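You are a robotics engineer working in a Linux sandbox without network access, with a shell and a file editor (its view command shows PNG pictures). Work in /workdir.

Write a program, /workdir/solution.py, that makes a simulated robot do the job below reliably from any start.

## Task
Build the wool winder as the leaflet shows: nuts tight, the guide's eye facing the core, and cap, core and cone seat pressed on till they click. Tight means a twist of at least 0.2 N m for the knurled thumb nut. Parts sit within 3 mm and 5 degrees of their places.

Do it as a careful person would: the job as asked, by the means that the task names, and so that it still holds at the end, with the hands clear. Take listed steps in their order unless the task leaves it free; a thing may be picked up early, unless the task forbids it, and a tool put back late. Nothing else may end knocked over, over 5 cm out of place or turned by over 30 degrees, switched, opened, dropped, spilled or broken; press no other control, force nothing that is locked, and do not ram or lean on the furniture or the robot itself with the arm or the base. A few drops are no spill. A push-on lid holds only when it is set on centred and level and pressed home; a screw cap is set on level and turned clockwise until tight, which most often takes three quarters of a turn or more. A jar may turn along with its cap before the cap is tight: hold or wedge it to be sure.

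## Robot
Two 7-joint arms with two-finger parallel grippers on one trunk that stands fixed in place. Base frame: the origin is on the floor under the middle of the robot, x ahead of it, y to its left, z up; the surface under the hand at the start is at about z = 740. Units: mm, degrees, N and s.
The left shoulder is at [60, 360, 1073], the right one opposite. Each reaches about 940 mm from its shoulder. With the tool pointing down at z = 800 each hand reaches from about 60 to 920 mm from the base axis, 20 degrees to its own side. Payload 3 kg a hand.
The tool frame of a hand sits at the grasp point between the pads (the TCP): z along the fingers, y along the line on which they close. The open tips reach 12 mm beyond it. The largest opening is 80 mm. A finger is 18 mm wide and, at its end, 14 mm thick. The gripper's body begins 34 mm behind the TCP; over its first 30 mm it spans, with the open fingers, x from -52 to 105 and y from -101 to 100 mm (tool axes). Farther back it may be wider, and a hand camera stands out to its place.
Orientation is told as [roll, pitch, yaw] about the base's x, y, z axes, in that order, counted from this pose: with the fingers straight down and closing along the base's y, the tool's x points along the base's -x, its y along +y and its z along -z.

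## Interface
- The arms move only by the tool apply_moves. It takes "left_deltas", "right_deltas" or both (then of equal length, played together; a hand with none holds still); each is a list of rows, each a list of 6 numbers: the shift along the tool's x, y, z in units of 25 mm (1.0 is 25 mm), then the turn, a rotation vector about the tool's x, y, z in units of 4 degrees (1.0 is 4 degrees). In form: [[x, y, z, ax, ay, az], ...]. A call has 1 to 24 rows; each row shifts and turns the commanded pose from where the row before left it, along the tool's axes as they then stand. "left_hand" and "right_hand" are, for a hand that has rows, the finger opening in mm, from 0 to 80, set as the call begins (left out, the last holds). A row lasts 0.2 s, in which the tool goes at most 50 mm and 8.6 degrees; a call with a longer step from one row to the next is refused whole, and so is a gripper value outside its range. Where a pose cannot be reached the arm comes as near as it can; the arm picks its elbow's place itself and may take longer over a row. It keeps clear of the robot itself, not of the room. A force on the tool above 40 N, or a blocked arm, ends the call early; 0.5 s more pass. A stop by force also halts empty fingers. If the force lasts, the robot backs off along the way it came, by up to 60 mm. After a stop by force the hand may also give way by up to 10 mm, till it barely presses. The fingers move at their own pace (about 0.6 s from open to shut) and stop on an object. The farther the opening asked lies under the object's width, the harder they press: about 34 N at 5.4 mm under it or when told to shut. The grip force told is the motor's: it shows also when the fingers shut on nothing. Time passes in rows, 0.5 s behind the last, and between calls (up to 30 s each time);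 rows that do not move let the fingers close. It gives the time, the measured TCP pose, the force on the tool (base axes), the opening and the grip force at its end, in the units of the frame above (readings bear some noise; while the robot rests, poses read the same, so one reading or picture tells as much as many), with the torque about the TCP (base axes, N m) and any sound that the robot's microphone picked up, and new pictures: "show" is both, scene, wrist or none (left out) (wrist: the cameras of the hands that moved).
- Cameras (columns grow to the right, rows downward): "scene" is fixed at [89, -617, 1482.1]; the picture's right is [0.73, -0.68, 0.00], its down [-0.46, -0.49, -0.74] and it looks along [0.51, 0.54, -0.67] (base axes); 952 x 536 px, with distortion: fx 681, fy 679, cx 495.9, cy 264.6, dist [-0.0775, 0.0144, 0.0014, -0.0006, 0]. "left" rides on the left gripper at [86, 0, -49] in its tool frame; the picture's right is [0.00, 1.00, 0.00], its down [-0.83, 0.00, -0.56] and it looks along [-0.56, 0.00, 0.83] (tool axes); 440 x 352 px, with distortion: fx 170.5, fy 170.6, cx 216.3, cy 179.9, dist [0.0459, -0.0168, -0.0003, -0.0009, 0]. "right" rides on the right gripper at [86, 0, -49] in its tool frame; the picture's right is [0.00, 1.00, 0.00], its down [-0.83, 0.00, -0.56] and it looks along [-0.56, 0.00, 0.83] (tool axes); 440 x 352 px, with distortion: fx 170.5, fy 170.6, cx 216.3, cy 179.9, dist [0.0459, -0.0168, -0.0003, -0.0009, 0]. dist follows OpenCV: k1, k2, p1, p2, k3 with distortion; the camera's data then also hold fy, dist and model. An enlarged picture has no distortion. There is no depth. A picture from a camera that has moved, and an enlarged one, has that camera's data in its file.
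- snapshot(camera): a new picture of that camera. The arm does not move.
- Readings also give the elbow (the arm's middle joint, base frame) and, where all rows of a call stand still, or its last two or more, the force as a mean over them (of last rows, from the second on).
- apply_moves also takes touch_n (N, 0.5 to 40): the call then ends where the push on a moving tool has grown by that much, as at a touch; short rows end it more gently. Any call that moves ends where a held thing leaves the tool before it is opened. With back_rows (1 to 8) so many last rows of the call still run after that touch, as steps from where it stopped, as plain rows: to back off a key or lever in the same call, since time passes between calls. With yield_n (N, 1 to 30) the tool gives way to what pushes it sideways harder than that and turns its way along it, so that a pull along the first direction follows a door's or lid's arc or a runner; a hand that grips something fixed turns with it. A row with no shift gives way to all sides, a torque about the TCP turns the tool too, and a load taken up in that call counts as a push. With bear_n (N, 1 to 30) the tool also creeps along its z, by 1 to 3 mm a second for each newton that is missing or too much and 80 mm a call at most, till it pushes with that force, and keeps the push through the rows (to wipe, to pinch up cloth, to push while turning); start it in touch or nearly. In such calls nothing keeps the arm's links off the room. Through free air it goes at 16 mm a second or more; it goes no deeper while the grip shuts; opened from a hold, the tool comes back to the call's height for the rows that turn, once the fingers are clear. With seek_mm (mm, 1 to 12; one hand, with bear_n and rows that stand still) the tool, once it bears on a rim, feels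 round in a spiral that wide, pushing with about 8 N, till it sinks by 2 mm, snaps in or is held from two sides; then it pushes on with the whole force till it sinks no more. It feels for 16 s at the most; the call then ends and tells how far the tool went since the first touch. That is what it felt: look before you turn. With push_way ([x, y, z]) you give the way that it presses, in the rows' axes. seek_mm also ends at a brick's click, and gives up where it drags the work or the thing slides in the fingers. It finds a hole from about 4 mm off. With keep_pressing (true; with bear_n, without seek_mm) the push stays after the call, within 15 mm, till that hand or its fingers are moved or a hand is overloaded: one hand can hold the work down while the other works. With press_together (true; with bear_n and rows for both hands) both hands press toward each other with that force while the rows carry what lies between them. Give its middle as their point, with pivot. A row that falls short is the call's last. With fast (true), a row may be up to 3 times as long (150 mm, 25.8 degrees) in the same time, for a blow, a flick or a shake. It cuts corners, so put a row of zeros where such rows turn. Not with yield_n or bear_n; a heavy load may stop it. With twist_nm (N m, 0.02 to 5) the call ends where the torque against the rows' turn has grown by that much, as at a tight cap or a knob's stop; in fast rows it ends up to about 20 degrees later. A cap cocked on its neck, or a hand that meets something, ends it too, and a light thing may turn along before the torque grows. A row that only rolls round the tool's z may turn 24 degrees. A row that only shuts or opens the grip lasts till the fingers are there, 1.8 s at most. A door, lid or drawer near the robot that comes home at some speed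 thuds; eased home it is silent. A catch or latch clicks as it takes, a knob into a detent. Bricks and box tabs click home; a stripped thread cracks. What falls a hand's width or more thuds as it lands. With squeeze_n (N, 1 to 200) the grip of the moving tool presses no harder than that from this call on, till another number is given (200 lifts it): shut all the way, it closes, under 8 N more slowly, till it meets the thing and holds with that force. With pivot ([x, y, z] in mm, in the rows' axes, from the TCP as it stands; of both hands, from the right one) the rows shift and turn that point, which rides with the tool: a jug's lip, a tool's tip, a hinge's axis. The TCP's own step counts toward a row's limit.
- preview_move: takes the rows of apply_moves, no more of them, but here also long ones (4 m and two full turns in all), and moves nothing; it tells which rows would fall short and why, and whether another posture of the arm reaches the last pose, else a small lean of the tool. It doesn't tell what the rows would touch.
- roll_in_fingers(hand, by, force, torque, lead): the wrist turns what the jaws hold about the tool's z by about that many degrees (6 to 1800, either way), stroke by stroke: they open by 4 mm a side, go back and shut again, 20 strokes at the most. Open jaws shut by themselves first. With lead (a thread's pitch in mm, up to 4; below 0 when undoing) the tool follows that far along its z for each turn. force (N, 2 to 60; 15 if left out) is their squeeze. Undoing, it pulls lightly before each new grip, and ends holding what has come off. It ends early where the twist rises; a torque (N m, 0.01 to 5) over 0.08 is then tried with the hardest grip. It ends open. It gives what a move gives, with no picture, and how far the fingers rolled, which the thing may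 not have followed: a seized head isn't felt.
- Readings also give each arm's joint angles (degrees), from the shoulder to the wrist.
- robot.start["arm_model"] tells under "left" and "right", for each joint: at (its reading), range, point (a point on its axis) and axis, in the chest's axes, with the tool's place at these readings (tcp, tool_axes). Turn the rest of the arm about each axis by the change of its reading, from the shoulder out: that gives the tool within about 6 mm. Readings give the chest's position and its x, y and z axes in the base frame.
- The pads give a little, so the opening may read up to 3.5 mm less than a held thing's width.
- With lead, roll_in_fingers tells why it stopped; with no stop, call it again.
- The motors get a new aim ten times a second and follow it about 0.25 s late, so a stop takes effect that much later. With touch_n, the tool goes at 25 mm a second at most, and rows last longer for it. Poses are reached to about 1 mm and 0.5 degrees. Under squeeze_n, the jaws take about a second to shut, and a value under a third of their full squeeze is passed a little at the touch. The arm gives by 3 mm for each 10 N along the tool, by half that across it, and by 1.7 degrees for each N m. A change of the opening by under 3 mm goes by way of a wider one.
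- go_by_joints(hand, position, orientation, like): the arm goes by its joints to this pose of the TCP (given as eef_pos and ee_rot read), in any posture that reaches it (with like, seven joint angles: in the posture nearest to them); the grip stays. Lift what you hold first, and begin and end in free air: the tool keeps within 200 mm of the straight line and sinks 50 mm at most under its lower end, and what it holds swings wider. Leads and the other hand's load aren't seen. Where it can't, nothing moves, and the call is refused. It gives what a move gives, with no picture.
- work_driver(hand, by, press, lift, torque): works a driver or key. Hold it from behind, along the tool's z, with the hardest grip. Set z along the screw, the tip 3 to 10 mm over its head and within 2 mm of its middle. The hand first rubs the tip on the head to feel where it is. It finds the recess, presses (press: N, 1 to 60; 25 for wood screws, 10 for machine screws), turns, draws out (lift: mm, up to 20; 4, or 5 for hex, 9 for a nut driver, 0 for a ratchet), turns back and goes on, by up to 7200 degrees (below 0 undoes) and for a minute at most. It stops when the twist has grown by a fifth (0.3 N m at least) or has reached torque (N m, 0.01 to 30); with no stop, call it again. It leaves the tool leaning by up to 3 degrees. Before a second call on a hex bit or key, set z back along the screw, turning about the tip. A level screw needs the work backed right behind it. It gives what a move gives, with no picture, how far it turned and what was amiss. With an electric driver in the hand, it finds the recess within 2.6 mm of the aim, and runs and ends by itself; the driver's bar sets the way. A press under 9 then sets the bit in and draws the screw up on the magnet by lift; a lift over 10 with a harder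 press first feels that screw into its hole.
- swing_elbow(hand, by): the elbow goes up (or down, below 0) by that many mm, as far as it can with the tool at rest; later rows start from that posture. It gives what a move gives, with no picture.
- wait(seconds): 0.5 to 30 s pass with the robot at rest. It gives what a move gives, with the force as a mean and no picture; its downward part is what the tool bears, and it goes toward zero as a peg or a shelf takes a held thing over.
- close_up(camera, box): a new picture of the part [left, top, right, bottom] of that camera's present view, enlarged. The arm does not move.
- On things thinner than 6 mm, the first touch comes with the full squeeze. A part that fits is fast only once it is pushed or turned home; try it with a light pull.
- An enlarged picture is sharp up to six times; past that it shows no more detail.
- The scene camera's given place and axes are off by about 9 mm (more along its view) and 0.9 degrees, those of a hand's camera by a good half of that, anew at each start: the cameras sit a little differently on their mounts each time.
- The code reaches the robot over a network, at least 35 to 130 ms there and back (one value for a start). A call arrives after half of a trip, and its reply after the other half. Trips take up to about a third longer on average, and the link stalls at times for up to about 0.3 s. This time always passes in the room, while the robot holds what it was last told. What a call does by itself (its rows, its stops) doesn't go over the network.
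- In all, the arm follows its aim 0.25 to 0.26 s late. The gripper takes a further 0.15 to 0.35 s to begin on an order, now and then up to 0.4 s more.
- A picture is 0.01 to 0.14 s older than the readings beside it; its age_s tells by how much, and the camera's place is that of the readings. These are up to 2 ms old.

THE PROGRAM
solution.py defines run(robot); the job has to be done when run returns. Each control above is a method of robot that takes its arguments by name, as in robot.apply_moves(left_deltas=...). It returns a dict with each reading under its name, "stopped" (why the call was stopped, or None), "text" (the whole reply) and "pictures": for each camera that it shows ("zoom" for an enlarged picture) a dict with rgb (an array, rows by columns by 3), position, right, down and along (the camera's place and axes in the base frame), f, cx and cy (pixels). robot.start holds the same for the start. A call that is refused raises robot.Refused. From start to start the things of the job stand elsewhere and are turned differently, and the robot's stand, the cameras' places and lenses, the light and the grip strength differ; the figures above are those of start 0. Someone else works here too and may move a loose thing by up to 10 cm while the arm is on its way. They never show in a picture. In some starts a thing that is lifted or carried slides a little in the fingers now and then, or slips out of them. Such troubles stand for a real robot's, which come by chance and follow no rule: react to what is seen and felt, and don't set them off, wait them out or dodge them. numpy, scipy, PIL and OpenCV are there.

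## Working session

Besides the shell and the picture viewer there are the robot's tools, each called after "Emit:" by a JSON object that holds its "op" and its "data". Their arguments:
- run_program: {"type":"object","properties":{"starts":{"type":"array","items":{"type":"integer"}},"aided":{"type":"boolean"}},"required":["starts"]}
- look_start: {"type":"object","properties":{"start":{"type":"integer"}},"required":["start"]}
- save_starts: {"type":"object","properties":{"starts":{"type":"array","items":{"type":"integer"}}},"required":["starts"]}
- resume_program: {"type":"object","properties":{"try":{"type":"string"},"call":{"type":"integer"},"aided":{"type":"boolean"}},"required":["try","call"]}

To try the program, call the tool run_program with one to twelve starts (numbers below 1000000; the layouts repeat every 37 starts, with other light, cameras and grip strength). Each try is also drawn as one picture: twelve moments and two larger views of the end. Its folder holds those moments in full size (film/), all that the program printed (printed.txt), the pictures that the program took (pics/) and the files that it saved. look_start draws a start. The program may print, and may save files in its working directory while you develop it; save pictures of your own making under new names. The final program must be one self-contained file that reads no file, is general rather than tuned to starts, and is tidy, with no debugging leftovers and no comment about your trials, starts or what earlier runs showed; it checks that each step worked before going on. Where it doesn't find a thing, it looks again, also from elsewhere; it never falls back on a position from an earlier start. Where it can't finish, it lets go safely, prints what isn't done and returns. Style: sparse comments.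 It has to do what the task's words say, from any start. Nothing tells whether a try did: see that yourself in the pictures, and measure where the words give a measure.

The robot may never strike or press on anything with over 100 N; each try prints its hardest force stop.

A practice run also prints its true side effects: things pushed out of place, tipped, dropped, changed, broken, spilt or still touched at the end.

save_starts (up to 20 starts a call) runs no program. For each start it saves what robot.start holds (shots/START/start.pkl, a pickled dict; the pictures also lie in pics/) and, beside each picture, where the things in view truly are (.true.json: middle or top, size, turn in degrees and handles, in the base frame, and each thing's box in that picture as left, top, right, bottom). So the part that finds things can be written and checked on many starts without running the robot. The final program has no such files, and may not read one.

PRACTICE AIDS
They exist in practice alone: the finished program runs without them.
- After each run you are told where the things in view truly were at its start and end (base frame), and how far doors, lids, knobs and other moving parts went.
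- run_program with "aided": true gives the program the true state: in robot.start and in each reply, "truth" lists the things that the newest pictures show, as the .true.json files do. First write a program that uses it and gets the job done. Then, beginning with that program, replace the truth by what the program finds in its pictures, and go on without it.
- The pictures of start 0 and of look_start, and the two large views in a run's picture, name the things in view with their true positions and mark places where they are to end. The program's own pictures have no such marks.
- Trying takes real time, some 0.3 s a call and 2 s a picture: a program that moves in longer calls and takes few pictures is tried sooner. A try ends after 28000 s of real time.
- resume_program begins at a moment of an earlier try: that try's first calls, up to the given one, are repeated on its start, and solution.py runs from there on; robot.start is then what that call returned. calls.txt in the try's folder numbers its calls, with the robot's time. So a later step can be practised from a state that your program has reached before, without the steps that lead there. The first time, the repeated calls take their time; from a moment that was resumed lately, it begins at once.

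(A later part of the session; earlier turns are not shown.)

```bash
cd /workdir/dev && cat m_vision.py m_arm.py
```

```text
# ---------------------------------------------------------------- pictures

# log(red / green) and log(blue / green) of each colour, with the table's as the camera's white balance
TABLE_CHROMA = np.array([-0.25, -0.21])
CHROMAS = [('table', -0.25, -0.21), ('table', -0.43, -0.38), ('plain', 0.0, 0.0), ('plain', 0.0, -0.1),
           ('blue', -0.3, 0.24), ('blue', -0.55, 0.35), ('teal', -0.8, 0.0), ('teal', -1.3, 0.02),
           ('green', -0.85, -0.75), ('yellow', 0.2, -1.15), ('yellow', 0.3, -1.7), ('red', 0.9, -0.7),
           ('red', 0.65, -0.15), ('red', 1.2, -0.2), ('wood', 0.28, -0.5)]
COLOURS = ['table', 'blue', 'plain', 'teal', 'green', 'yellow', 'red', 'wood']
FAINT = 0.25
WIDE = (4, 3, 2, 1.4, 0.9, 0.6)


def chroma_of(rgb):
    soft = cv2.GaussianBlur(rgb.astype(np.float32), (0, 0), 0.8) + 5
    return np.log(soft[..., ::2] / soft[..., 1:2]), soft.mean(2)


class Camera:
    """What is known of a hand's camera: how it sits on its mount and how it shows the table."""

    def __init__(self):
        self.mount, self.tint, self.light = np.zeros(7), np.zeros(2), 140.0

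    def balance(self, views):
        """Takes the commonest colour right in front of the robot for the table's."""
        chroma, light = (np.concatenate(x) for x in zip(*(chroma_of(view.rgb) for view in views)))
        table = (abs(np.concatenate([view.spots for view in views])[..., :2] - (580, 0)) < (220, 380)).all(-1)
        for _ in range(2):
            table = np.linalg.norm(chroma - np.median(chroma[table], 0), axis=-1) < 0.13
        self.tint, self.light = np.median(chroma[table], 0) - TABLE_CHROMA, np.median(light[table])


class View:
    """A picture without distortion and the camera that took it."""

    def __init__(self, picture, camera, hand):
        self.rgb, self.camera, self.hand = np.ascontiguousarray(picture['rgb']), camera, hand
        self.f, self.c = picture['f'], np.array([picture['cx'], picture['cy']])
        axes = Rotation.from_matrix(np.c_[picture['right'], picture['down'], picture['along']])
        self.given = Pose(picture['position'], axes.as_matrix())
        self.size = np.array(self.rgb.shape[1::-1])
        self.blockers = [hand]
        self.soft = cv2.GaussianBlur(np.sqrt(self.rgb.astype(np.float32) + 12), (0, 0), 0.9)
        self.update()

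    def update(self):
        mount = self.camera.mount
        self.pose = self.given @ Pose(mount[:3], turn(mount[3:6]))
        self.focal = self.f * (1 + mount[6] / 100)

    def sorted(self):
        """Each pixel's colour, its brightness as a share of the table's around it, and whether it is bluish."""
        chroma, light = chroma_of(self.rgb)
        chroma -= self.camera.tint.astype(np.float32)
        nearest = np.argmin([(chroma[..., 0] - a) ** 2 + (chroma[..., 1] - b) ** 2 for _, a, b in CHROMAS], 0)
        names = np.array([COLOURS.index(name) for name, _, _ in CHROMAS], np.uint8)[nearest]
        names[(self.rgb[..., 0] > 250) & (names == COLOURS.index('table'))] = COLOURS.index('plain')  # burnt-out white
        table = ((names == COLOURS.index('table')) & (light > 35)).astype(np.float32)
        weight, total = (cv2.blur(x, (151, 151)) for x in (table, table * light))
        tone = light * (weight + 0.01) / (total + 0.008 * self.camera.light)
        names[(tone < 0.3) & (names <= COLOURS.index('blue'))] = COLOURS.index('plain')
        return names, tone, (chroma[..., 1] - chroma[..., 0] > 0.13) & (tone > 0.5)

    def grain(self):
        """The way of the edge at each pixel, as a doubled angle, with a length under one."""
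        gx, gy = (cv2.Sobel(self.soft, -1, a, 1 - a, scale=1 / 8) for a in (1, 0))
        xx, yy, xy = (gx * gx).sum(2), (gy * gy).sum(2), (gx * gy).sum(2)
        return np.dstack([xx - yy, 2 * xy]) / (xx + yy + FAINT ** 2)[..., None]

    def mask(self, *colours):
        return np.isin(COLOURS, colours)[self.sorted[0]]

    def project(self, points):
        q = (np.asarray(points, float) - self.pose.p) @ self.pose.R
        scale = self.focal / np.maximum(q[..., 2], 1.0)
        return np.stack([q[..., 0] * scale + self.c[0], q[..., 1] * scale + self.c[1]], -1)

    def rays(self, pixels):
        d = (np.asarray(pixels, float) - self.c) / self.focal
        return np.concatenate([d, np.ones_like(d[..., :1])], -1) @ self.pose.R.T

    def on_level(self, pixels, z):
        d = self.rays(pixels)
        return self.pose.p + d * (z - self.pose.p[2]) / np.minimum(d[..., 2:], -1e-3)

    @property
    def spots(self):
        """Where each pixel's ray meets the table's plane."""
        return self.on_level(np.indices(self.size[::-1]).transpose(1, 2, 0)[..., ::-1], TABLE)

    def scale(self, point):
        """Pixels per mm at a point."""
        return self.focal / max((point - self.pose.p) @ self.pose.axis, 1.0)

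    def inside(self, pixels, border=2):
        return ((pixels >= border) & (pixels <= self.size - 1 - border)).all(-1)

    def shows(self, points, border=2):
        """The share of these points that lie in the picture."""
        return self.inside(self.project(points), border).mean()

    def sees(self, points):
        """The share of these points that lie in the picture and behind nothing."""
        seen = self.inside(self.project(points))
        for shape, pose in self.blockers:
            seen[seen] = ~shape.hides(pose.inv(points[seen]), pose.inv(self.pose.p), 0.3)
        return seen.mean()

    def showing(self, mask):
        """This view with a mask for its picture."""
        view = copy.copy(self)
        view.soft = cv2.GaussianBlur(np.dstack([mask * np.float32(3)] * 3), (0, 0), 1.2)
        return view

    def silhouette(self, shape, pose):
        mask = np.zeros(self.size[::-1], np.uint8)
        pixels = (np.clip(self.project(pose(shape.corners)), -2e4, 2e4) * 16).astype(np.int32)
        for piece in np.split(pixels, np.cumsum([len(piece) for piece in shape.pieces[:-1]], dtype=int)):
            cv2.fillConvexPoly(mask, cv2.convexHull(piece), 1, shift=4)
        return mask.view(bool)


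class Edges:
    """Where a picture should show the edges of a shape, and what it shows across them."""

    STEP = 0.5

    def __init__(self, view, shape, pose):
        eye = pose.inv(view.pose.p)
        points, tangents = shape.edges(eye)
        world = pose(points)
        pixels = view.project(world)
        along = view.project(world + tangents @ pose.R.T * 0.1) - pixels
        self.scale = view.scale(world.mean(0))
        keep = view.inside(pixels, 3) & (np.linalg.norm(along, axis=1) > 0.025 * self.scale)
        keep[keep] = ~shape.hides(points[keep], eye)
        for other, place in view.blockers:
            keep[keep] = ~other.hides(place.inv(world[keep]), place.inv(view.pose.p), 0.3)
        self.view, self.points = view, points[keep]
        self.world, self.pixels, self.normals = world[keep], pixels[keep], unit(along[keep][:, ::-1] * [1, -1])
        self.offsets = self.strength = self.ridge = None

    def support(self, shifts=((0, 0, 0),)):
        """For each shift, how well the picture's edges follow the shape's: about 0 for chance, 1 at best."""
        if len(self.points) < 8:
            return np.zeros(len(shifts))
        some = slice(None, None, len(self.points) // 200 + 1)
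        view, (nx, ny) = self.view, self.normals[some].T
        points, shifts = np.float32(view.pose.inv(self.world[some])), np.float32(np.array(shifts) @ view.pose.R)
        x, y, z = (points[:, i] + shifts[:, [i]] for i in range(3))
        x, y = (np.float32(view.focal) * q / z + np.float32(c) for q, c in zip((x, y), view.c))
        grain = cv2.remap(view.grain, x, y, cv2.INTER_LINEAR).reshape(len(shifts), -1)
        return grain @ np.float32(np.c_[nx * nx - ny * ny, 2 * nx * ny]).ravel() / len(points)

    def sample(self, reach):
        half = int(max(reach * self.scale, 3) / self.STEP) + 2
        self.offsets = np.arange(-half, half + 1) * self.STEP
        steps = np.arange(-half - 1, half + 2) * self.STEP
        x, y = (np.float32(self.pixels[:, [i]] + steps * self.normals[:, [i]]) for i in (0, 1))
        nx, ny = np.float32(self.normals.T[..., None])
        profile = sum(cv2.remap(self.view.soft, x + k * ny, y - k * nx, cv2.INTER_CUBIC,
                                borderMode=cv2.BORDER_REPLICATE) for k in (-1.6, 0, 1.6)) / 3
        self.strength = s = np.sqrt((profile[:, 2:] - profile[:, :-2]) ** 2 @ np.ones(3, np.float32))
        self.ridge = np.zeros_like(s)
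        self.ridge[:, 1:-1] = np.sqrt(s[:, 1:-1]) * ((s[:, 1:-1] >= s[:, :-2]) & (s[:, 1:-1] > s[:, 2:]))
        return self

    def shift(self, pose):
        return ((self.view.project(pose(self.points)) - self.pixels) * self.normals).sum(1)

    def peaks(self, around, spread):
        """For each point the offset of the best edge near an offset, and its weight."""
        s = self.strength
        merit = self.ridge * np.exp(-0.5 * ((self.offsets - around[:, None]).astype(np.float32) / spread) ** 2)
        k = np.clip(merit.argmax(1), 1, s.shape[1] - 2)
        i = np.arange(len(k))
        a, b, c = s[i, k - 1], s[i, k], s[i, k + 1]
        offset = self.offsets[k] + self.STEP * np.clip((c - a) / np.maximum(2 * (2 * b - a - c), 1e-6), -1, 1)
        return offset, b ** 2 / (b ** 2 + FAINT ** 2) * (self.ridge[i, k] > 0)


def support(views, kind, pose):
    edges = [Edges(view, kind.shape, pose) for view in views]
    return sum(e.support()[0] * len(e.points) for e in edges) / max(sum(len(e.points) for e in edges), 1)


def snap(view, kind, poses, radius, ways=((1, 0, 0), (0, 1, 0))):
    """The pose, among these and their shifts along two ways, whose edges the picture shows best."""
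    step = max(1.5 / view.scale(poses[0](kind.middle)), radius / 24)
    count = int(radius / step)
    grid = (np.indices((2 * count + 1,) * 2).reshape(2, -1).T - count) * step
    grid = grid[np.hypot(*grid.T) <= radius]
    shifts, toll = grid @ np.array(ways, float), 0.03 * (grid ** 2).sum(1) / max(radius, 1) ** 2
    scores = np.array([Edges(view, kind.shape, pose).support(shifts) - toll for pose in poses])
    i, k = np.unravel_index(scores.argmax(), scores.shape)
    return poses[i].shifted(shifts[k])


def adjust(views, shape, place, spreads, reaches, x=None):
    """Fits the argument of place, which gives the shape's pose, to the edges in the views."""
    prior = 1 / np.array(spreads, float) ** 2
    x = np.zeros(len(prior)) if x is None else x
    for reach in reaches:
        pose = place(x)
        edges = [e.sample(2 * reach) for e in (Edges(view, shape, pose) for view in views) if len(e.points)]
        if not edges:
            break
        J = np.array([np.concatenate([e.shift(pose) for e in edges])
                      for pose in map(place, x + 0.02 * np.eye(len(x)))]).T / 0.02
        counts = [len(e.points) for e in edges]
        scale = np.repeat([e.scale for e in edges], counts)
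        noise = np.maximum(0.3 * scale, 1.2) * max(reach, 1)
        d = np.zeros(len(x))
        for _ in range(4):
            now = np.split(J @ d, np.cumsum(counts)[:-1])
            offset, weight = np.hstack([e.peaks(c, max(reach * e.scale, 1.2)) for e, c in zip(edges, now)])
            weight = weight / (noise * (1 + ((offset - J @ d) / np.maximum(reach * scale / 2, 0.6)) ** 2)) ** 2
            d = np.linalg.solve(J.T @ (J * weight[:, None]) + np.diag(prior), J.T @ (weight * offset) - prior * x)
        x = x + d
    place(x)
    return x


def refine(views, kind, pose, spreads, axes=np.eye(3), reaches=(1.6, 0.9, 0.6)):
    """Fits a pose; the spreads tell how far it may shift along the axes and turn about them."""
    middle = pose(kind.middle)

    def place(x):
        vector = axes @ x[3:]
        if not kind.period:
            vector = vector - pose.axis * (vector @ pose.axis)
        return pose.turned(vector, middle).shifted(axes @ x[:3])

    return place(adjust(views, kind.shape, place, spreads, reaches))


def spins(kind, pose, step, span=None):
    """The pose turned about the part's own axis, in steps."""
    span = kind.period if span is None else span
    return [pose @ Pose(R=rot_z(a)) for a in np.arange(-span / 2, span / 2 + 0.1, step)]


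def centre_of(mask):
    x, y, w, h = cv2.boundingRect(mask.view(np.uint8))
    m = cv2.moments(mask[y:y + h + 1, x:x + w + 1].astype(np.uint8), True)
    return np.array([m['m10'], m['m01']]) / max(m['m00'], 1) + [x, y]


class Blob:
    """A patch of a part's main colour; where the picture is not 'telling', a part could hide."""

    def __init__(self, view, mask, telling):
        self.view, self.mask, self.telling = view, mask, telling | mask
        self.centre = centre_of(mask)

    def shown(self, kind, pose):
        return self.view.silhouette(kind.patch, pose) & self.telling

    def overlap(self, kind, pose):
        whole = self.view.silhouette(kind.patch, pose)
        shown = whole & self.telling
        share = np.count_nonzero(shown) / max(np.count_nonzero(whole), 1)
        return np.count_nonzero(shown & self.mask) / np.count_nonzero(shown | self.mask) * min(1, 0.3 + share)

    def place(self, kind, pose):
        """The pose shifted on its level till the part covers the patch."""
        middle = pose(kind.middle)
        aim = self.view.on_level(self.centre, middle[2])
        pose = pose.shifted(aim - middle)
        for _ in range(2):
            shown = self.shown(kind, pose)
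            if shown.any():
                pose = pose.shifted(aim - self.view.on_level(centre_of(shown), middle[2]))
        return pose

    def fits_tone(self, kind):
        tone = np.percentile(self.view.sorted[1][self.mask], 60)
        return float(np.clip(1 - 3 * max(kind.tone[0] - tone, tone - kind.tone[1]), 0.3, 1))


def disc_of(radius):
    return cv2.getStructuringElement(cv2.MORPH_ELLIPSE, (2 * int(radius) + 1,) * 2)


# ---------------------------------------------------------------- the arms

LENS = Pose([86, 0, -49], np.array([[0, 1, 0], [-0.829, 0, -0.559], [-0.559, 0, 0.829]]).T)
STRETCH = 711.0
ROLLS = (-197.0, 107.0)


class Trouble(Exception):
    """A step did not work; it may be tried again."""


class Slipped(Trouble):
    pass


class Blocked(Trouble):
    pass


def note(*words):
    pass


@functools.lru_cache(None)
def fingers(opening):
    shape, h = Shape(), opening / 2
    for side in (1, -1):
        tip = rectangle(-9, 9, side * h, side * (h + 14.5))
        knuckle = rectangle(-10.5, 10.5, side * (h + 9), side * (h + 27.5))
        shape.solid(tip, -8, 12).solid(knuckle, -34, -22)
        shape.pieces.append(np.r_[at_height(knuckle, -22), at_height(tip, -8)])
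    return shape


PALM = (Shape().solid(rectangle(-23, 23, -101, 101), -70, -34).solid(rectangle(-32, 32, -101, 101), -100, -55)
        .solid(rectangle(-56, -23, -17, 17), -90, -50).solid(rectangle(68, 116, -23, 23), -97, -44)
        .solid(rectangle(23, 68, -20, 20), -100, -62))
WRIST = (Shape().solid(polygon(52, 12), -170, -100).solid(rectangle(-35, 35, -95, 95), -165, -100)
         .solid(polygon(75, 12), -280, -170))
HAND_CLOUD = np.r_[PALM.cloud(8), WRIST.cloud(25)]
HAND_CLOUD = HAND_CLOUD[np.maximum(PALM.distance(HAND_CLOUD), -HAND_CLOUD[:, 2] - 101) > -1]
# balls that fill the wrist's bend and the forearm's end: outward from the tool's axis, aside, toward the elbow
BEND = np.array([(88, 10, 0), (88, -35, 0), (88, -80, 0), (78, 35, 0), (60, -100, 0), (105, -45, 0), (88, -20, 70)])
UNDERSIDE = np.r_[at_height(polygon(16, 4), -52), at_height(polygon(40, 9), -35)]
FINGER_CLOUD = np.r_[fingers(0).cloud(4.5), fingers(0).corners]
FINGER_CLOUD = FINGER_CLOUD[np.abs(FINGER_CLOUD[:, 1]) > 3]


def hand_cloud(opening):
    return np.r_[FINGER_CLOUD + np.sign(FINGER_CLOUD) * [0, opening / 2, 0], HAND_CLOUD]


def pointing_down(p, yaw=0.0, pitch=0.0):
    return Pose(p, rot_z(yaw) @ turn([0, pitch, 0]) @ TOOL_DOWN)


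def backed(tool, by):
    return tool.shifted(-tool.axis * by)


def stacked(poses):
    return np.array([pose.p for pose in poses]), np.array([pose.R for pose in poses])


class Arm:
    def __init__(self, robot, side):
        self.robot, self.side, self.sign = robot, side, 1 if side == 'left' else -1
        self.shoulder = np.array([60.0, 360.0 * self.sign, 1073.0])
        self.park = pointing_down([430, 480 * self.sign, 1030])
        self.camera, self.optics = Camera(), robot.start['pictures'][side]
        self.load = self.grip = self.base = None
        self.clicks = 0
        self.read(robot.start)
        self.aim, self.held_width = self.pose, 0.0

    def read(self, reply):
        def reading(name):
            return reply[f'{self.side}_{name}']

        R = Rotation.from_euler('xyz', reading('ee_rot'), degrees=True).as_matrix() @ TOOL_DOWN
        self.pose, self.joints = Pose(reading('eef_pos'), R), list(reading('joint angles'))
        self.force, self.torque = np.array(reading('contact_force')), np.array(reading('wrist_torque'))  # dev
        self.width, self.text, self.stopped = reading('gripper_width'), reply['text'], reply['stopped']
        heard = str(reply.get('heard'))
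        self.clicks += heard.count('snap') - heard.count('pop')
        if self.load:
            self.load.pose = self.pose @ self.grip

    def posture(self, p, R):
        """How far the arm is stretched and its last joint is turned with the tool at these poses."""
        z = R[..., 2]
        back = self.shoulder - (p - 207 * z)
        along = (back * z).sum(-1)
        stretch = np.hypot(np.linalg.norm(back - along[..., None] * z, axis=-1) - 88, along)
        back = back + 150 * UP
        roll = self.sign * np.degrees(np.arctan2((back * R[..., 1]).sum(-1), (back * R[..., 0]).sum(-1)))
        return stretch, wrap(roll + 45) - 45

    def wrist(self, p, R):
        """Points under the wrist's bend, with the tool at these poses; near the level it may flip downward."""
        z = R[..., 2]
        back = unit(self.shoulder + 150 * UP - (p - 207 * z))
        aside = unit(np.cross(z, back))
        bend = BEND @ np.stack([np.cross(aside, z), aside, back], -2)
        flipped = np.where(z[..., None, 2:] > -0.45, -120 * UP, bend[..., :1, :])
        centres = np.concatenate([bend, flipped], -2) + (p - 207 * z)[..., None, :]
        return (centres[..., None, :] + UNDERSIDE).reshape(*p.shape[:-1], -1, 3)

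    def strain(self, p, R, give=0.0):
        """Zero for easy poses, more near the arm's limits, infinite beyond them."""
        stretch, roll = self.posture(p, R)
        room = np.minimum(roll - ROLLS[0], ROLLS[1] - roll) - 20 * np.hypot(R[..., 0, 2], R[..., 1, 2])
        cost = np.maximum(stretch - 685, 0) / 12 + np.maximum(30 - room, 0) / 15
        return np.where((stretch < STRETCH) & (stretch > 230) & (room > -give), cost, np.inf)

    def effort(self, goal):
        """Roughly the seconds that it takes to get to a pose."""
        rolls = self.posture(*stacked([self.aim, goal]))[1]
        return max(norm(goal.p - self.aim.p) / 240, abs(rolls[1] - rolls[0]) / 42) / 3

    def glide(self, a, b):
        """Poses from a to b, rolling the way that the last joint allows."""
        lean = turn_of(swing(a.axis, b.axis))
        spin = Pose(R=(turn(lean) @ a.R).T @ b.R).yaw
        options = []
        for angle in (spin, spin - np.copysign(360, spin)):
            count = int(max(norm(b.p - a.p) / 8, np.hypot(angle, norm(lean)) / 2.5)) + 2
            poses = [Pose(a.p + t * (b.p - a.p), turn(t * lean) @ a.R @ rot_z(t * angle))
                     for t in np.linspace(0, 1, count)]
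            options.append((np.abs(np.diff(self.posture(*stacked(poses))[1])).max() > 90, abs(angle), poses))
        return min(options, key=lambda option: option[:2])[2]

    def rows(self, path, mm, degrees):
        """Rows along a path, none longer than given; a pose given twice is a stop at a corner."""
        rows, last, spent = [], self.aim, 0.0

        def step_to(pose):
            nonlocal last, spent
            rows.append(np.r_[last.inv(pose.p) / 25, turn_of(last.R.T @ pose.R) / 4].tolist())
            last, spent = pose, 0.0

        for a, b in zip([self.aim] + path, path):
            vector = turn_of(a.R.T @ b.R)
            length, done = max(norm(b.p - a.p) / mm, norm(vector) / degrees), 0.0
            while spent + length - done > 1:
                done += 1 - spent
                step_to(Pose(a.p + (b.p - a.p) * done / length, a.R @ turn(vector * done / length)))
            spent += length - done
            if a is b and spent:
                step_to(b)
                step_to(b)
        step_to(path[-1])
        return rows

    def play(self, rows, opening=None, **options):
        """Plays rows; tells whether they ran to their end."""
        if opening is not None:
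            options[f'{self.side}_hand'] = float(np.clip(opening, 0, 80))
        for i in range(0, len(rows), 24):
            self.read(self.robot.apply_moves(**{f'{self.side}_deltas': rows[i:i + 24]}, **options))
            for row in np.array(rows[i:i + 24]):
                self.aim = self.aim @ Pose(row[:3] * 25, turn(row[3:] * 4))
            cut_short = bool(self.stopped) or 'out of reach' in self.text
            if 'on the row' in self.text:
                self.aim = Pose(self.pose.p, self.aim.R if not np.any(np.array(rows)[:, 3:]) else self.pose.R)
            elif cut_short or 'bear_n' in options or 'yield_n' in options:
                self.aim = self.pose
            if self.load and self.width < max(self.held_width - 5, 2):
                raise Slipped(f'the {self.load.kind.name} left the fingers')
            if cut_short:
                return False
        return True

    def go(self, path, opening=None, mm=48.0, degrees=8.3, **options):
        path = path if isinstance(path, list) else [path]
        return self.play(self.rows(path, mm, degrees), opening, **options)

    def pause(self, rows=1, opening=None, **options):
        return self.play([[0.0] * 6] * rows, opening, **options)

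    def roll(self, angle, step=24.0, **options):
        count = int(abs(angle) / step) + 1
        return self.play([[0.0] * 5 + [float(angle) / count / 4]] * count, **options)

    @property
    def downward(self):
        down = self.aim.R.T @ -UP
        return {'push_way': down.tolist()} if down[2] < 0.999 else {}

    def seek(self):
        self.pause(2, bear_n=8, seek_mm=4, **self.downward)

    def tighten(self, angle, torque):
        """Turns a nut by an angle at most, with the hardest grip; tells whether the twist rose to this torque."""
        self.read(self.robot.roll_in_fingers(hand=self.side, by=int(angle), force=60, torque=torque, lead=1.0))
        note('  tighten', torque, [x for x in self.text.split('\n') if x.startswith(('fingers', 'stopped', 'heard'))])
        self.rebase()
        return 'torque asked' in (self.stopped or '')

    def rebase(self):
        """Counts the next move from where the tool is, so that it makes up for the error so far."""
        self.aim = self.pose

    @property
    def wound(self):
        return abs(self.joints[0]) > 110 or max(abs(self.joints[2]), abs(self.joints[4])) > 70

    def unwind(self):
        """Goes by the joints to the parking place, with the elbow straight up."""
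        like = [18.0 * self.sign, -25.0, 0.0, 148.0, 0.0, 57.0, 18.0 * self.sign]
        self.read(self.robot.go_by_joints(hand=self.side, position=self.park.p.tolist(), orientation=[0.0] * 3,
                                          like=like))
        self.rebase()

    def would_reach(self, *goals):
        path = [pose for a, b in zip((self.aim,) + goals, goals) for pose in self.glide(a, b)]
        stops = [self.aim] + path[len(path) % 20 or 1::len(path) // 20 + 1] + path[-1:]
        rows = [np.r_[a.inv(b.p) / 25, turn_of(a.R.T @ b.R) / 4].tolist() for a, b in zip(stops, stops[1:])]
        return 'would fall short' not in self.robot.preview_move(**{f'{self.side}_deltas': rows})['text']

    def picture(self, box):
        reply = self.robot.close_up(camera=self.side, box=[int(x) for x in box])
        return View(reply['pictures']['zoom'], self.camera, (fingers(round(self.width)), self.pose))

    def look(self, points, margin=8.0):
        """An enlarged picture that holds these points."""
        q = (self.pose @ LENS @ Pose(self.camera.mount[:3], turn(self.camera.mount[3:6]))).inv(points)
        depth = np.maximum(q[:, 2:], 20)
        flat = q[:, :2] / depth
        r2 = np.minimum((flat ** 2).sum(1, keepdims=True), 2)
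        f, (k1, k2) = self.optics['f'], self.optics['dist'][:2]
        pixels = f * flat * (1 + k1 * r2 + k2 * r2 ** 2) + [self.optics['cx'], self.optics['cy']]
        size = np.array(self.optics['rgb'].shape[1::-1])
        low, high = (np.clip(x, 0, size) for x in (pixels.min(0), pixels.max(0)))
        extent = size * np.clip(((high - low + 2 * f * margin / depth.mean()) / size).max(), 1 / 5.5, 1)
        corner = np.clip((low + high - extent) / 2, 0, size - extent)
        return self.picture(np.r_[corner, corner + extent])
```

```bash
cd /workdir/dev && sed -n 1,400p m_world.py
```

```text
# ---------------------------------------------------------------- the table

NUDGES = 0.7 * (np.indices((7, 7, 7)).reshape(3, -1).T - 3)


class Thing:
    def __init__(self, kind, pose):
        self.kind, self.pose, self.seat, self.taken_from = kind, pose, None, None
        self.scores, self.blob, self.views, self.hinders = {kind: 0.0}, None, [], None

    @property
    def centre(self):
        return self.pose(self.kind.middle)

    @property
    def corners(self):
        return self.pose(self.kind.corners)

    def overlaps(self, other):
        inner = other.pose(0.7 * (other.kind.cloud[::7] - other.kind.middle) + other.kind.middle)
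        return self.kind.shape.distance(self.pose.inv(inner)).min() < 0

    def accounts_for(self, other):
        colour = other.kind.colours[0]
        return (self.overlaps(other) and (colour == 'plain' or not self.seat)
                or colour in self.kind.colours + self.kind.trim
                and other.blob.view.silhouette(self.kind.shape, self.pose)[other.blob.mask].mean() > 0.6)


class Grid:
    CORNER, EXTENT = np.array([100.0, -950.0]), np.array([1200.0, 1900.0])

    def __init__(self, cell):
        self.cell, self.size = cell, (self.EXTENT / cell).astype(int)

    def cells(self, points):
        index = np.clip(((points[..., :2] - self.CORNER) / self.cell + 0.5).astype(int), 0, self.size - 1)
        return index[..., 0], index[..., 1]

    def spots(self, index):
        return self.CORNER + np.asarray(index) * self.cell


class Terrain(Grid):
    """The height of whatever stands on each spot of the table, widened a little and a lot."""

    def __init__(self, things):
        super().__init__(1.5)
        heights = np.full(self.size, TABLE, np.float32)
        for thing in things:
            points = thing.pose(thing.kind.cloud)
            np.maximum.at(heights, self.cells(points), points[:, 2].astype(np.float32))
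        self.near = cv2.dilate(heights, disc_of(2))
        self.wide = cv2.dilate(self.near, disc_of(8))

    def broad(self):
        """The heights without pins and other thin things."""
        return cv2.morphologyEx(cv2.morphologyEx(self.near, cv2.MORPH_CLOSE, disc_of(2)), cv2.MORPH_OPEN, disc_of(6))

    def room(self, points, level=TABLE):
        """How far these points are from whatever stands higher than a level."""
        free = (self.near < level + 1).view(np.uint8)
        return cv2.distanceTransform(free, cv2.DIST_L2, 3)[self.cells(points)] * self.cell

    def gap(self, points, wide=False):
        return (points[..., 2] - (self.wide if wide else self.near)[self.cells(points)]).min(-1)


class Plan(Grid):
    """Pictures laid together on a level plane."""

    def __init__(self, views, height, mask_of):
        super().__init__(3.5)
        points = at_height(self.spots(np.indices(self.size).reshape(2, -1).T), TABLE + height)
        total, count = np.zeros((2, *self.size), np.float32)
        for view in views:
            pixels = view.project(points).reshape(*self.size, 2).astype(np.float32)
            shown = ~view.silhouette(*view.hand)
            total += cv2.remap((mask_of(view) & shown).astype(np.float32), pixels, None, cv2.INTER_LINEAR)
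            count += cv2.remap(shown.astype(np.float32), pixels, None, cv2.INTER_LINEAR)
        self.share = total / np.maximum(count, 0.01)

    def outline(self):
        solid = cv2.morphologyEx((self.share > 0.4).astype(np.uint8), cv2.MORPH_OPEN, disc_of(3))
        contour = max(cv2.findContours(solid, cv2.RETR_EXTERNAL, cv2.CHAIN_APPROX_SIMPLE)[0], key=cv2.contourArea)
        return self.spots(cv2.convexHull(contour)[:, 0, ::-1])

    def match(self, inner, outer, yaws):
        """The pose on the table at which one rectangle is filled best, and a wider one around it least."""
        half, best = int(np.linalg.norm(outer, axis=1).max() / self.cell) + 1, []
        spots = (np.indices((2 * half + 1,) * 2).transpose(1, 2, 0) - half) * self.cell
        for yaw in yaws:
            local = spots @ rot_z(yaw)[:2, :2]
            body, rim = (((local > box[0]) & (local < box[2])).all(-1) for box in (inner, outer))
            rim &= ~body
            score = cv2.filter2D(self.share, -1, body / body.sum() - rim / rim.sum())
            best.append((score.max(), yaw, self.spots(np.unravel_index(score.argmax(), score.shape))))
        score, yaw, spot = max(best, key=by_first)
        return Pose([*spot, TABLE], rot_z(yaw)) if score > 0.45 else None


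def table_outline(views):
    return Plan(views, 0, lambda view: view.mask('table')).outline()


def find_plate(views, kind, outline, top, mask_of, lift=0.0):
    """The two poses, end for end, of a flat oblong thing."""
    middle = np.r_[outline.mean(0), -lift]
    inner = outline - middle[:2]
    pose = Plan(views, top + lift, mask_of).match(inner, inner + 12 * np.sign(inner), range(0, 180, 5))
    if pose is None:
        raise Trouble(f'the {kind.name} is not in sight')
    return [pose @ Pose(R=rot_z(a)) @ Pose(-middle) for a in (0, 180)]


def best_views(views, kind, pose):
    corners, middle = pose(kind.corners[::3]), pose(kind.middle)
    merits = [(view.shows(corners) and view.sees(corners), view.scale(middle), view) for view in views]
    return [view for share, _, view in sorted(merits, key=lambda m: -m[0] ** 3 * m[1]) if share > 0.3][:4]


def settle(views, kind, pose, radius=8.0, reaches=(3, 1.6, 0.9, 0.6)):
    """Fits a thing that rests on a level surface; gives how well it fits, and the pose."""
    views = best_views(views, kind, pose)
    if not views:
        return 0.0, pose
    upright = angle_between(pose.axis, UP) < 3
    if upright and kind.round:
        poses = spins(kind, pose, 2.0)
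    else:
        poses = [pose.turned(UP * a, pose(kind.middle)) for a in np.arange(-4, 5) * 50 / max(kind.radius, 25)]
    lean = 0.01 if upright else 2.0
    pose = refine(views, kind, snap(views[0], kind, poses, radius), (3, 3, 0.15, lean, lean, 3), reaches=reaches)
    return support(views, kind, pose), pose


def meeting_point(views, pixels):
    """The point nearest to the rays through these pixels."""
    across = [np.eye(3) - np.outer(d, d) for d in (unit(view.rays(at)) for view, at in zip(views, pixels))]
    return np.linalg.solve(sum(across), sum(A @ view.pose.p for A, view in zip(across, views)))


def fill_with_cover(signs, pose):
    """Moves the cover's face over the pixels that speak for it (1) and off those that speak against it (-1)."""
    outline = at_height(COVER_OUTLINE, 3) - COVER.middle
    face, wider = patch(*outline[[0, 1, 3, 2]], 8), outline + np.sign(outline) * [5, 5, 0]
    rim = np.vstack([np.linspace(a, b, int(norm(b - a) / 6)) for a, b in zip(wider, np.roll(wider, 1, 0))])
    centre, random = pose(COVER.middle), np.random.default_rng(0)
    mean, spread = np.zeros(6), np.diag([15, 15, 20, 22, 10, 8]) ** 2
    for _ in range(16):
        x = random.multivariate_normal(mean, spread, 400)
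        R = pose.R @ Rotation.from_rotvec(x[:, 3:], degrees=True).as_matrix()
        points, score = np.r_[face, rim] @ R.transpose(0, 2, 1) + centre + x[:, None, :3], 0
        for view, sign in signs.items():
            seen = cv2.remap(sign, np.float32(view.project(points)), None, cv2.INTER_LINEAR)
            score += seen[:, :len(face)].mean(1) - 0.6 * np.maximum(seen[:, len(face):], 0).mean(1)
        best = x[score.argsort()[-50:]]
        mean, spread = best.mean(0), 0.3 * spread + 0.7 * np.cov(best.T)
    return pose.turned(pose.R @ mean[3:], centre).shifted(mean[:3])


def fit_cover(views, pose):
    """The better of the cover's two fits, end for end; only its small hole tells them apart."""
    ends = [refine(views, COVER, end, (4, 4, 4, 5, 5, 5), reaches=WIDE)
            for end in (pose, pose.turned(pose.axis * 180, pose(COVER.middle)))]
    return max(((support(views, COVER, end), end) for end in ends), key=by_first)


def orientations(kind):
    count = 160 if kind.round else 90
    z = 1 - (2 * np.arange(count) + 1) / count
    a = np.arange(count) * np.pi * (3 - np.sqrt(5))
    axes = np.r_[[UP], np.c_[np.sqrt(1 - z * z) * np.cos(a), np.sqrt(1 - z * z) * np.sin(a), z], [-UP]]
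    turns = [0] if kind.round else range(0, kind.period, 24)
    return [swing(UP, axis) @ rot_z(t) for axis in axes if axis[2] > -0.1 or not kind.flips for t in turns]


def lying(kind, step):
    """The ways to lie on a flat surface, turned about the upright in steps where that makes a difference."""
    return [rot_z(a) @ R for R in kind.rests for a in range(0, 360, step)
            if not (a and kind.round and abs(R[2, 2]) > 0.99)]


def likeness(view, kind, pose):
    """How well a picture's edges and brightness agree with a part at this pose."""
    mask = view.silhouette(kind.shape, pose)
    return support([view], kind, pose) * Blob(view, mask, mask).fits_tone(kind) if mask.any() else 0.0


def fit_freely(blobs, kind):
    """Fits a thing that may lie in any way to its patches in pictures from different sides."""
    eyes, views = [blob.view for blob in blobs], list(dict.fromkeys(blob.view for blob in blobs))
    centre = meeting_point(eyes, [blob.centre for blob in blobs])

    def sunk(pose):
        return max(TABLE - 1.5 - pose(kind.corners)[:, 2].min(), 0)

    def overlap(pose):
        return np.mean([blob.overlap(kind, pose) for blob in blobs]) - sunk(pose) / 100

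    def centred(pose):
        shown = [blob.shown(kind, pose) for blob in blobs]
        if all(mask.any() for mask in shown):
            pose = pose.shifted(centre - meeting_point(eyes, [centre_of(mask) for mask in shown]))
        return overlap(pose), pose

    def best(turns, count):
        poses = [Pose(centre - R @ kind.mass, R) for R in turns]
        for keep in (8, 3, 1):
            poses = [pose for _, pose in sorted(map(centred, poses), key=by_first)[-keep * count:]]
        return poses

    def sharpest(turns, count):
        options = []
        for _, pose in (centred(Pose(centre - R @ kind.mass, R)) for R in turns):
            scores = np.mean([Edges(view, kind.shape, pose).support(NUDGES) for view in views], 0)
            options.append((scores.max() + overlap(pose), pose.shifted(NUDGES[scores.argmax()])))
        return [pose for _, pose in sorted(options, key=by_first)[-count:]]

    def climbed(pose):
        top = overlap(pose)
        for step, way in itertools.product((4, 3, 3, 2, 1.5, 1), np.r_[np.eye(6), -np.eye(6)]):
            trial = pose.turned(2 * step * pose.R @ way[3:], pose(kind.mass)).shifted(step * way[:3])
            top, pose = max((top, pose), (overlap(trial), trial), key=by_first)
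        return pose

    def fitted(pose):
        pose = snap(views[0], kind, spins(kind, pose, 3.0) if kind.round else [pose], 4.0, views[0].pose.R.T[:2])
        pose = refine(views, kind, pose, (4, 4, 4, 10, 10, 10), reaches=WIDE)
        fit = support(views, kind, pose) - sunk(pose) / 10
        return fit + 0.7 * overlap(pose), fit, pose

    starts = best(orientations(kind), 6) + best(lying(kind, 12), 4)
    starts += sharpest(lying(kind, 10), 4) if kind in ROUND_PLAIN else []
    starts += best([R for R in kind.rests if kind.round and abs(R[2, 2]) > 0.99], 2)
    found = max(map(fitted, starts), key=by_first)
    if found[1] < 0.6 * kind.clarity:
        found = max(found, *(fitted(climbed(pose)) for pose in starts), key=by_first)
    for _ in range(2 * (kind is GUIDE)):
        pose = found[2]
        twins = [pose.turned(pose.R[:, 0] * a, pose(GUIDE.mass)) @ Pose(R=rot_z(b)) for a in (0, 180) for b in (0, 90)]
        found = max(found, *map(fitted, twins), *(fitted(climbed(twin)) for twin in twins), key=by_first)
    return found[1:]


class World:
    """The two arms and what they have seen."""

    def __init__(self, robot):
        self.robot, self.arms = robot, [Arm(robot, 'left'), Arm(robot, 'right')]
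        self.things, self.base, self.table, self.rack, self.surveyed = [], None, None, None, False
        self.misses, self.phantoms = [], []

    def other(self, arm):
        return self.arms[arm is self.arms[0]]

    def parts(self, kind=None):
        return [thing for thing in self.things if thing.kind in ([kind] if kind else PARTS)]

    def terrain(self, *without):
        held = [arm.load for arm in self.arms]
        return Terrain([thing for thing in self.things if thing not in held and thing not in without])

    def tops(self):
        """What a part may come to lie on."""
        return self.terrain(*self.parts(LEAFLET), *self.parts(WALL))

    # moving

    def route(self, arm, goal, opening):
        """A path over and around the things on the table; a load is kept low."""
        terrain, cloud = self.terrain(), hand_cloud(max(opening, arm.width))
        if arm.load:
            cloud = np.r_[cloud, arm.grip(arm.load.kind.cloud)]
        line, R = stacked(arm.glide(arm.aim, goal))
        span = (line[-1] - line[0]) * [1, 1, 0]
        t, near = np.linspace(0, 1, len(line)), norm(span) < 25 and len(line) < 12
        clouds, options = (cloud if near else thinned(cloud, 11)) @ R.transpose(0, 2, 1), []
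        clouds = np.concatenate([clouds, arm.wrist(line, R) - line[:, None]], 1)
        for bow, skew in [(0, 1)] + list(itertools.product((-0.4, -0.2, 0.2, 0.4), (0.6, 1, 1.7))) * (norm(span) > 70):
            p = line + np.outer(np.sin(np.pi * t ** skew) * bow, np.cross(span, UP))
            z = p[:, 2] - terrain.gap(clouds + p[:, None], not near) + (3 if near else 20)
            if not arm.load or near:
                z = np.maximum(z, np.maximum(p[:, 2], TABLE + 145 * (norm(span) > 70)))
            z = np.r_[line[0, 2], ndimage.maximum_filter1d(z, 1 if near else 7), line[-1, 2]]
            p[:, 2] = np.minimum(np.maximum.accumulate(z), np.maximum.accumulate(z[::-1])[::-1])[1:-1]
            length = np.linalg.norm(np.diff(p, axis=0), axis=1).sum()
            beyond = np.isinf(arm.strain(p, R)).sum() + (p[:, 0] < 260).sum()
            options.append((length * (1 + (p[:, 2].mean() - TABLE) / 60) + 300 * abs(bow) + 2000 * beyond, p))
        p = min(options, key=by_first)[1]
        if p[:, 2].max() > TABLE + 480:
            raise Trouble('there is no clear way')
        path = [Pose(*pose) for pose in zip(p, R)]
        return path[:1] * int(p[0, 2] > line[0, 2] + 4) + path + path[-1:] * int(p[-1, 2] > line[-1, 2] + 4) + [goal]

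    def travel(self, arm, goal, opening=None, alone=True):
        if alone:
            self.park(self.other(arm))
        path = self.route(arm, goal, arm.width if opening is None else opening)
        if not arm.go(path, opening, mm=32 if arm.load else 48):
            raise Blocked(f'the {arm.side} arm did not get through')

    def park(self, arm):
        if norm(arm.pose.p - arm.park.p) > 40:
            self.travel(arm, arm.park, alone=False)
            if arm.wound and not arm.load:
                note('unwind', arm.side, arm.joints)
                arm.unwind()

    def vantage(self, arms, centre, distance, seen_from=(), pitches=(0, 20, -18), facing=None, thing=None):
        """An arm and a pose for it whose camera sees a point, from a new side."""
        terrain, cloud, options = self.terrain(), thinned(hand_cloud(80), 11), []
        for arm, yaw, pitch, far in itertools.product(arms, range(0, 360, 20), pitches, (1, 1.35, 1.8)):
            R = pointing_down(centre, yaw, pitch).R
            sight = R @ LENS.axis
            tool = Pose(centre - sight * distance * far - R @ LENS.p, R)
            cost = arm.strain(tool.p, R) + 4 * (far - 1) + 0.3 * (pitch != pitches[0]) + arm.effort(tool)
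            if np.isfinite(cost) and terrain.gap(np.r_[tool(cloud), arm.wrist(tool.p, R)], True) > 10:
                cost += sum(max(55 - angle_between(sight, centre - view.pose.p), 0) / 5 for view in seen_from)
                cost += 0 if facing is None else abs(wrap(yaw - facing)) / 12
                if thing:
                    cost += 6 * (1 - self.openness(thing, tool(LENS.p)))
                else:
                    cost += 4 * (terrain.gap(centre - np.outer(np.arange(40, distance, 3), sight)) < 0)
                options.append((cost, arm, tool))
        if not options:
            raise Trouble('no camera can get there')
        return min(options, key=by_first)[1:]

    def visit(self, centre, distance, radius, arms=None, **options):
        arm, tool = self.vantage(arms or [arm for arm in self.arms if not arm.load], centre, distance, **options)
        self.travel(arm, tool, 80)
        return arm.look(centre[None], radius)

    # looking

    def blockers(self, thing, eye, without=()):
        """The shapes and poses of the things that may hide a thing from an eye."""
        others = [other for other in self.things if other.kind.colours and other is not thing and other not in without]
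        centres, radii = np.array([other.centre for other in others]), [other.kind.radius for other in others]
        ray = thing.centre + np.outer(np.linspace(0, 1, 25), eye - thing.centre)
        near = np.linalg.norm(ray[:, None] - centres, axis=2).min(0) - radii < thing.kind.radius
        return [(other.kind.shape, other.pose) for other in itertools.compress(others, near)]

    def shade(self, views, thing, without=()):
        for view in views:
            view.blockers = [view.hand] + self.blockers(thing, view.pose.p, without)
        return views

    def openness(self, thing, eye):
        """The share of a thing's edges that no other thing hides from an eye."""
        points = thing.pose(thing.kind.shape.edges(thing.pose.inv(eye))[0][::4])
        hidden = [shape.hides(pose.inv(points), pose.inv(eye)) for shape, pose in self.blockers(thing, eye)]
        return 1 - np.any(hidden, 0).mean()

    def overview(self, attempt):
        """Pictures of the whole table, from other places at each attempt."""
        views, shift = [], ((0, 0), (70, -70), (-85, 60), (130, 20), (0, -140))[attempt % 5]
        for arm in self.arms:
            pictures = []
            for x, z, pitch, lefts in ((500, 1130, 24, (10, 218)), (600, 1080, 0, (20, 200))):
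                tool = pointing_down([0, 0, 0], 0, pitch)
                tool = tool.shifted([x + shift[0], (290 + shift[1]) * arm.sign, z] - tool(LENS.p))
                self.travel(arm, tool, 80, alone=False)
                pictures += [arm.picture((left, 60, left + 220, 236)) for left in lefts]
            if arm.base is None:
                arm.camera.balance(pictures)
            self.park(arm)
            views += pictures
        return views

    def calibrate(self, arm, views, base):
        """Fits the place of the hand's camera, and the base's, to pictures of the base from several sides."""
        outline = base(at_height(BASE_OUTLINE, PLATE))
        views = [view for view in views if view.camera is arm.camera]
        for u, yaw in ((20, 60), (60, -20), (120, -100), (50, -170)):
            centre = base([90 + arm.sign * (u - 90), -20, PLATE])
            views.append(self.visit(centre, 235, 135, [arm], pitches=(8, 0, 20), facing=arm.sign * yaw))
        used = [view for view in views if view.shows(np.r_[outline, [base.p]]) > 0.3]

        def fit(views, shape, reaches, x=None):
            def place(x):
                arm.camera.mount = x[:7]
                for view in views:
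                    view.update()
                return base.turned(x[10:]).shifted(x[7:10])

            x = adjust(views, shape, place, (8, 8, 8, 1, 1, 1, 0.3, 20, 20, 0.2, 0.02, 0.02, 3), reaches, x)
            return x, place(x)

        bare = [view.showing(view.mask('table')) for view in used]
        x, _ = fit(bare, Shape().outline(BASE_OUTLINE, PLATE / 2, 60), (24, 16, 10, 6, 4))
        _, arm.base = fit(used, BASE.shape, (5, 3.5, 2.5, 1.6, 1.1, 0.8, 0.6), x)
        for view in views:
            view.update()
        if support(used, BASE, arm.base) < 0.45:
            raise Trouble(f'the {arm.side} camera does not make out the base')
```

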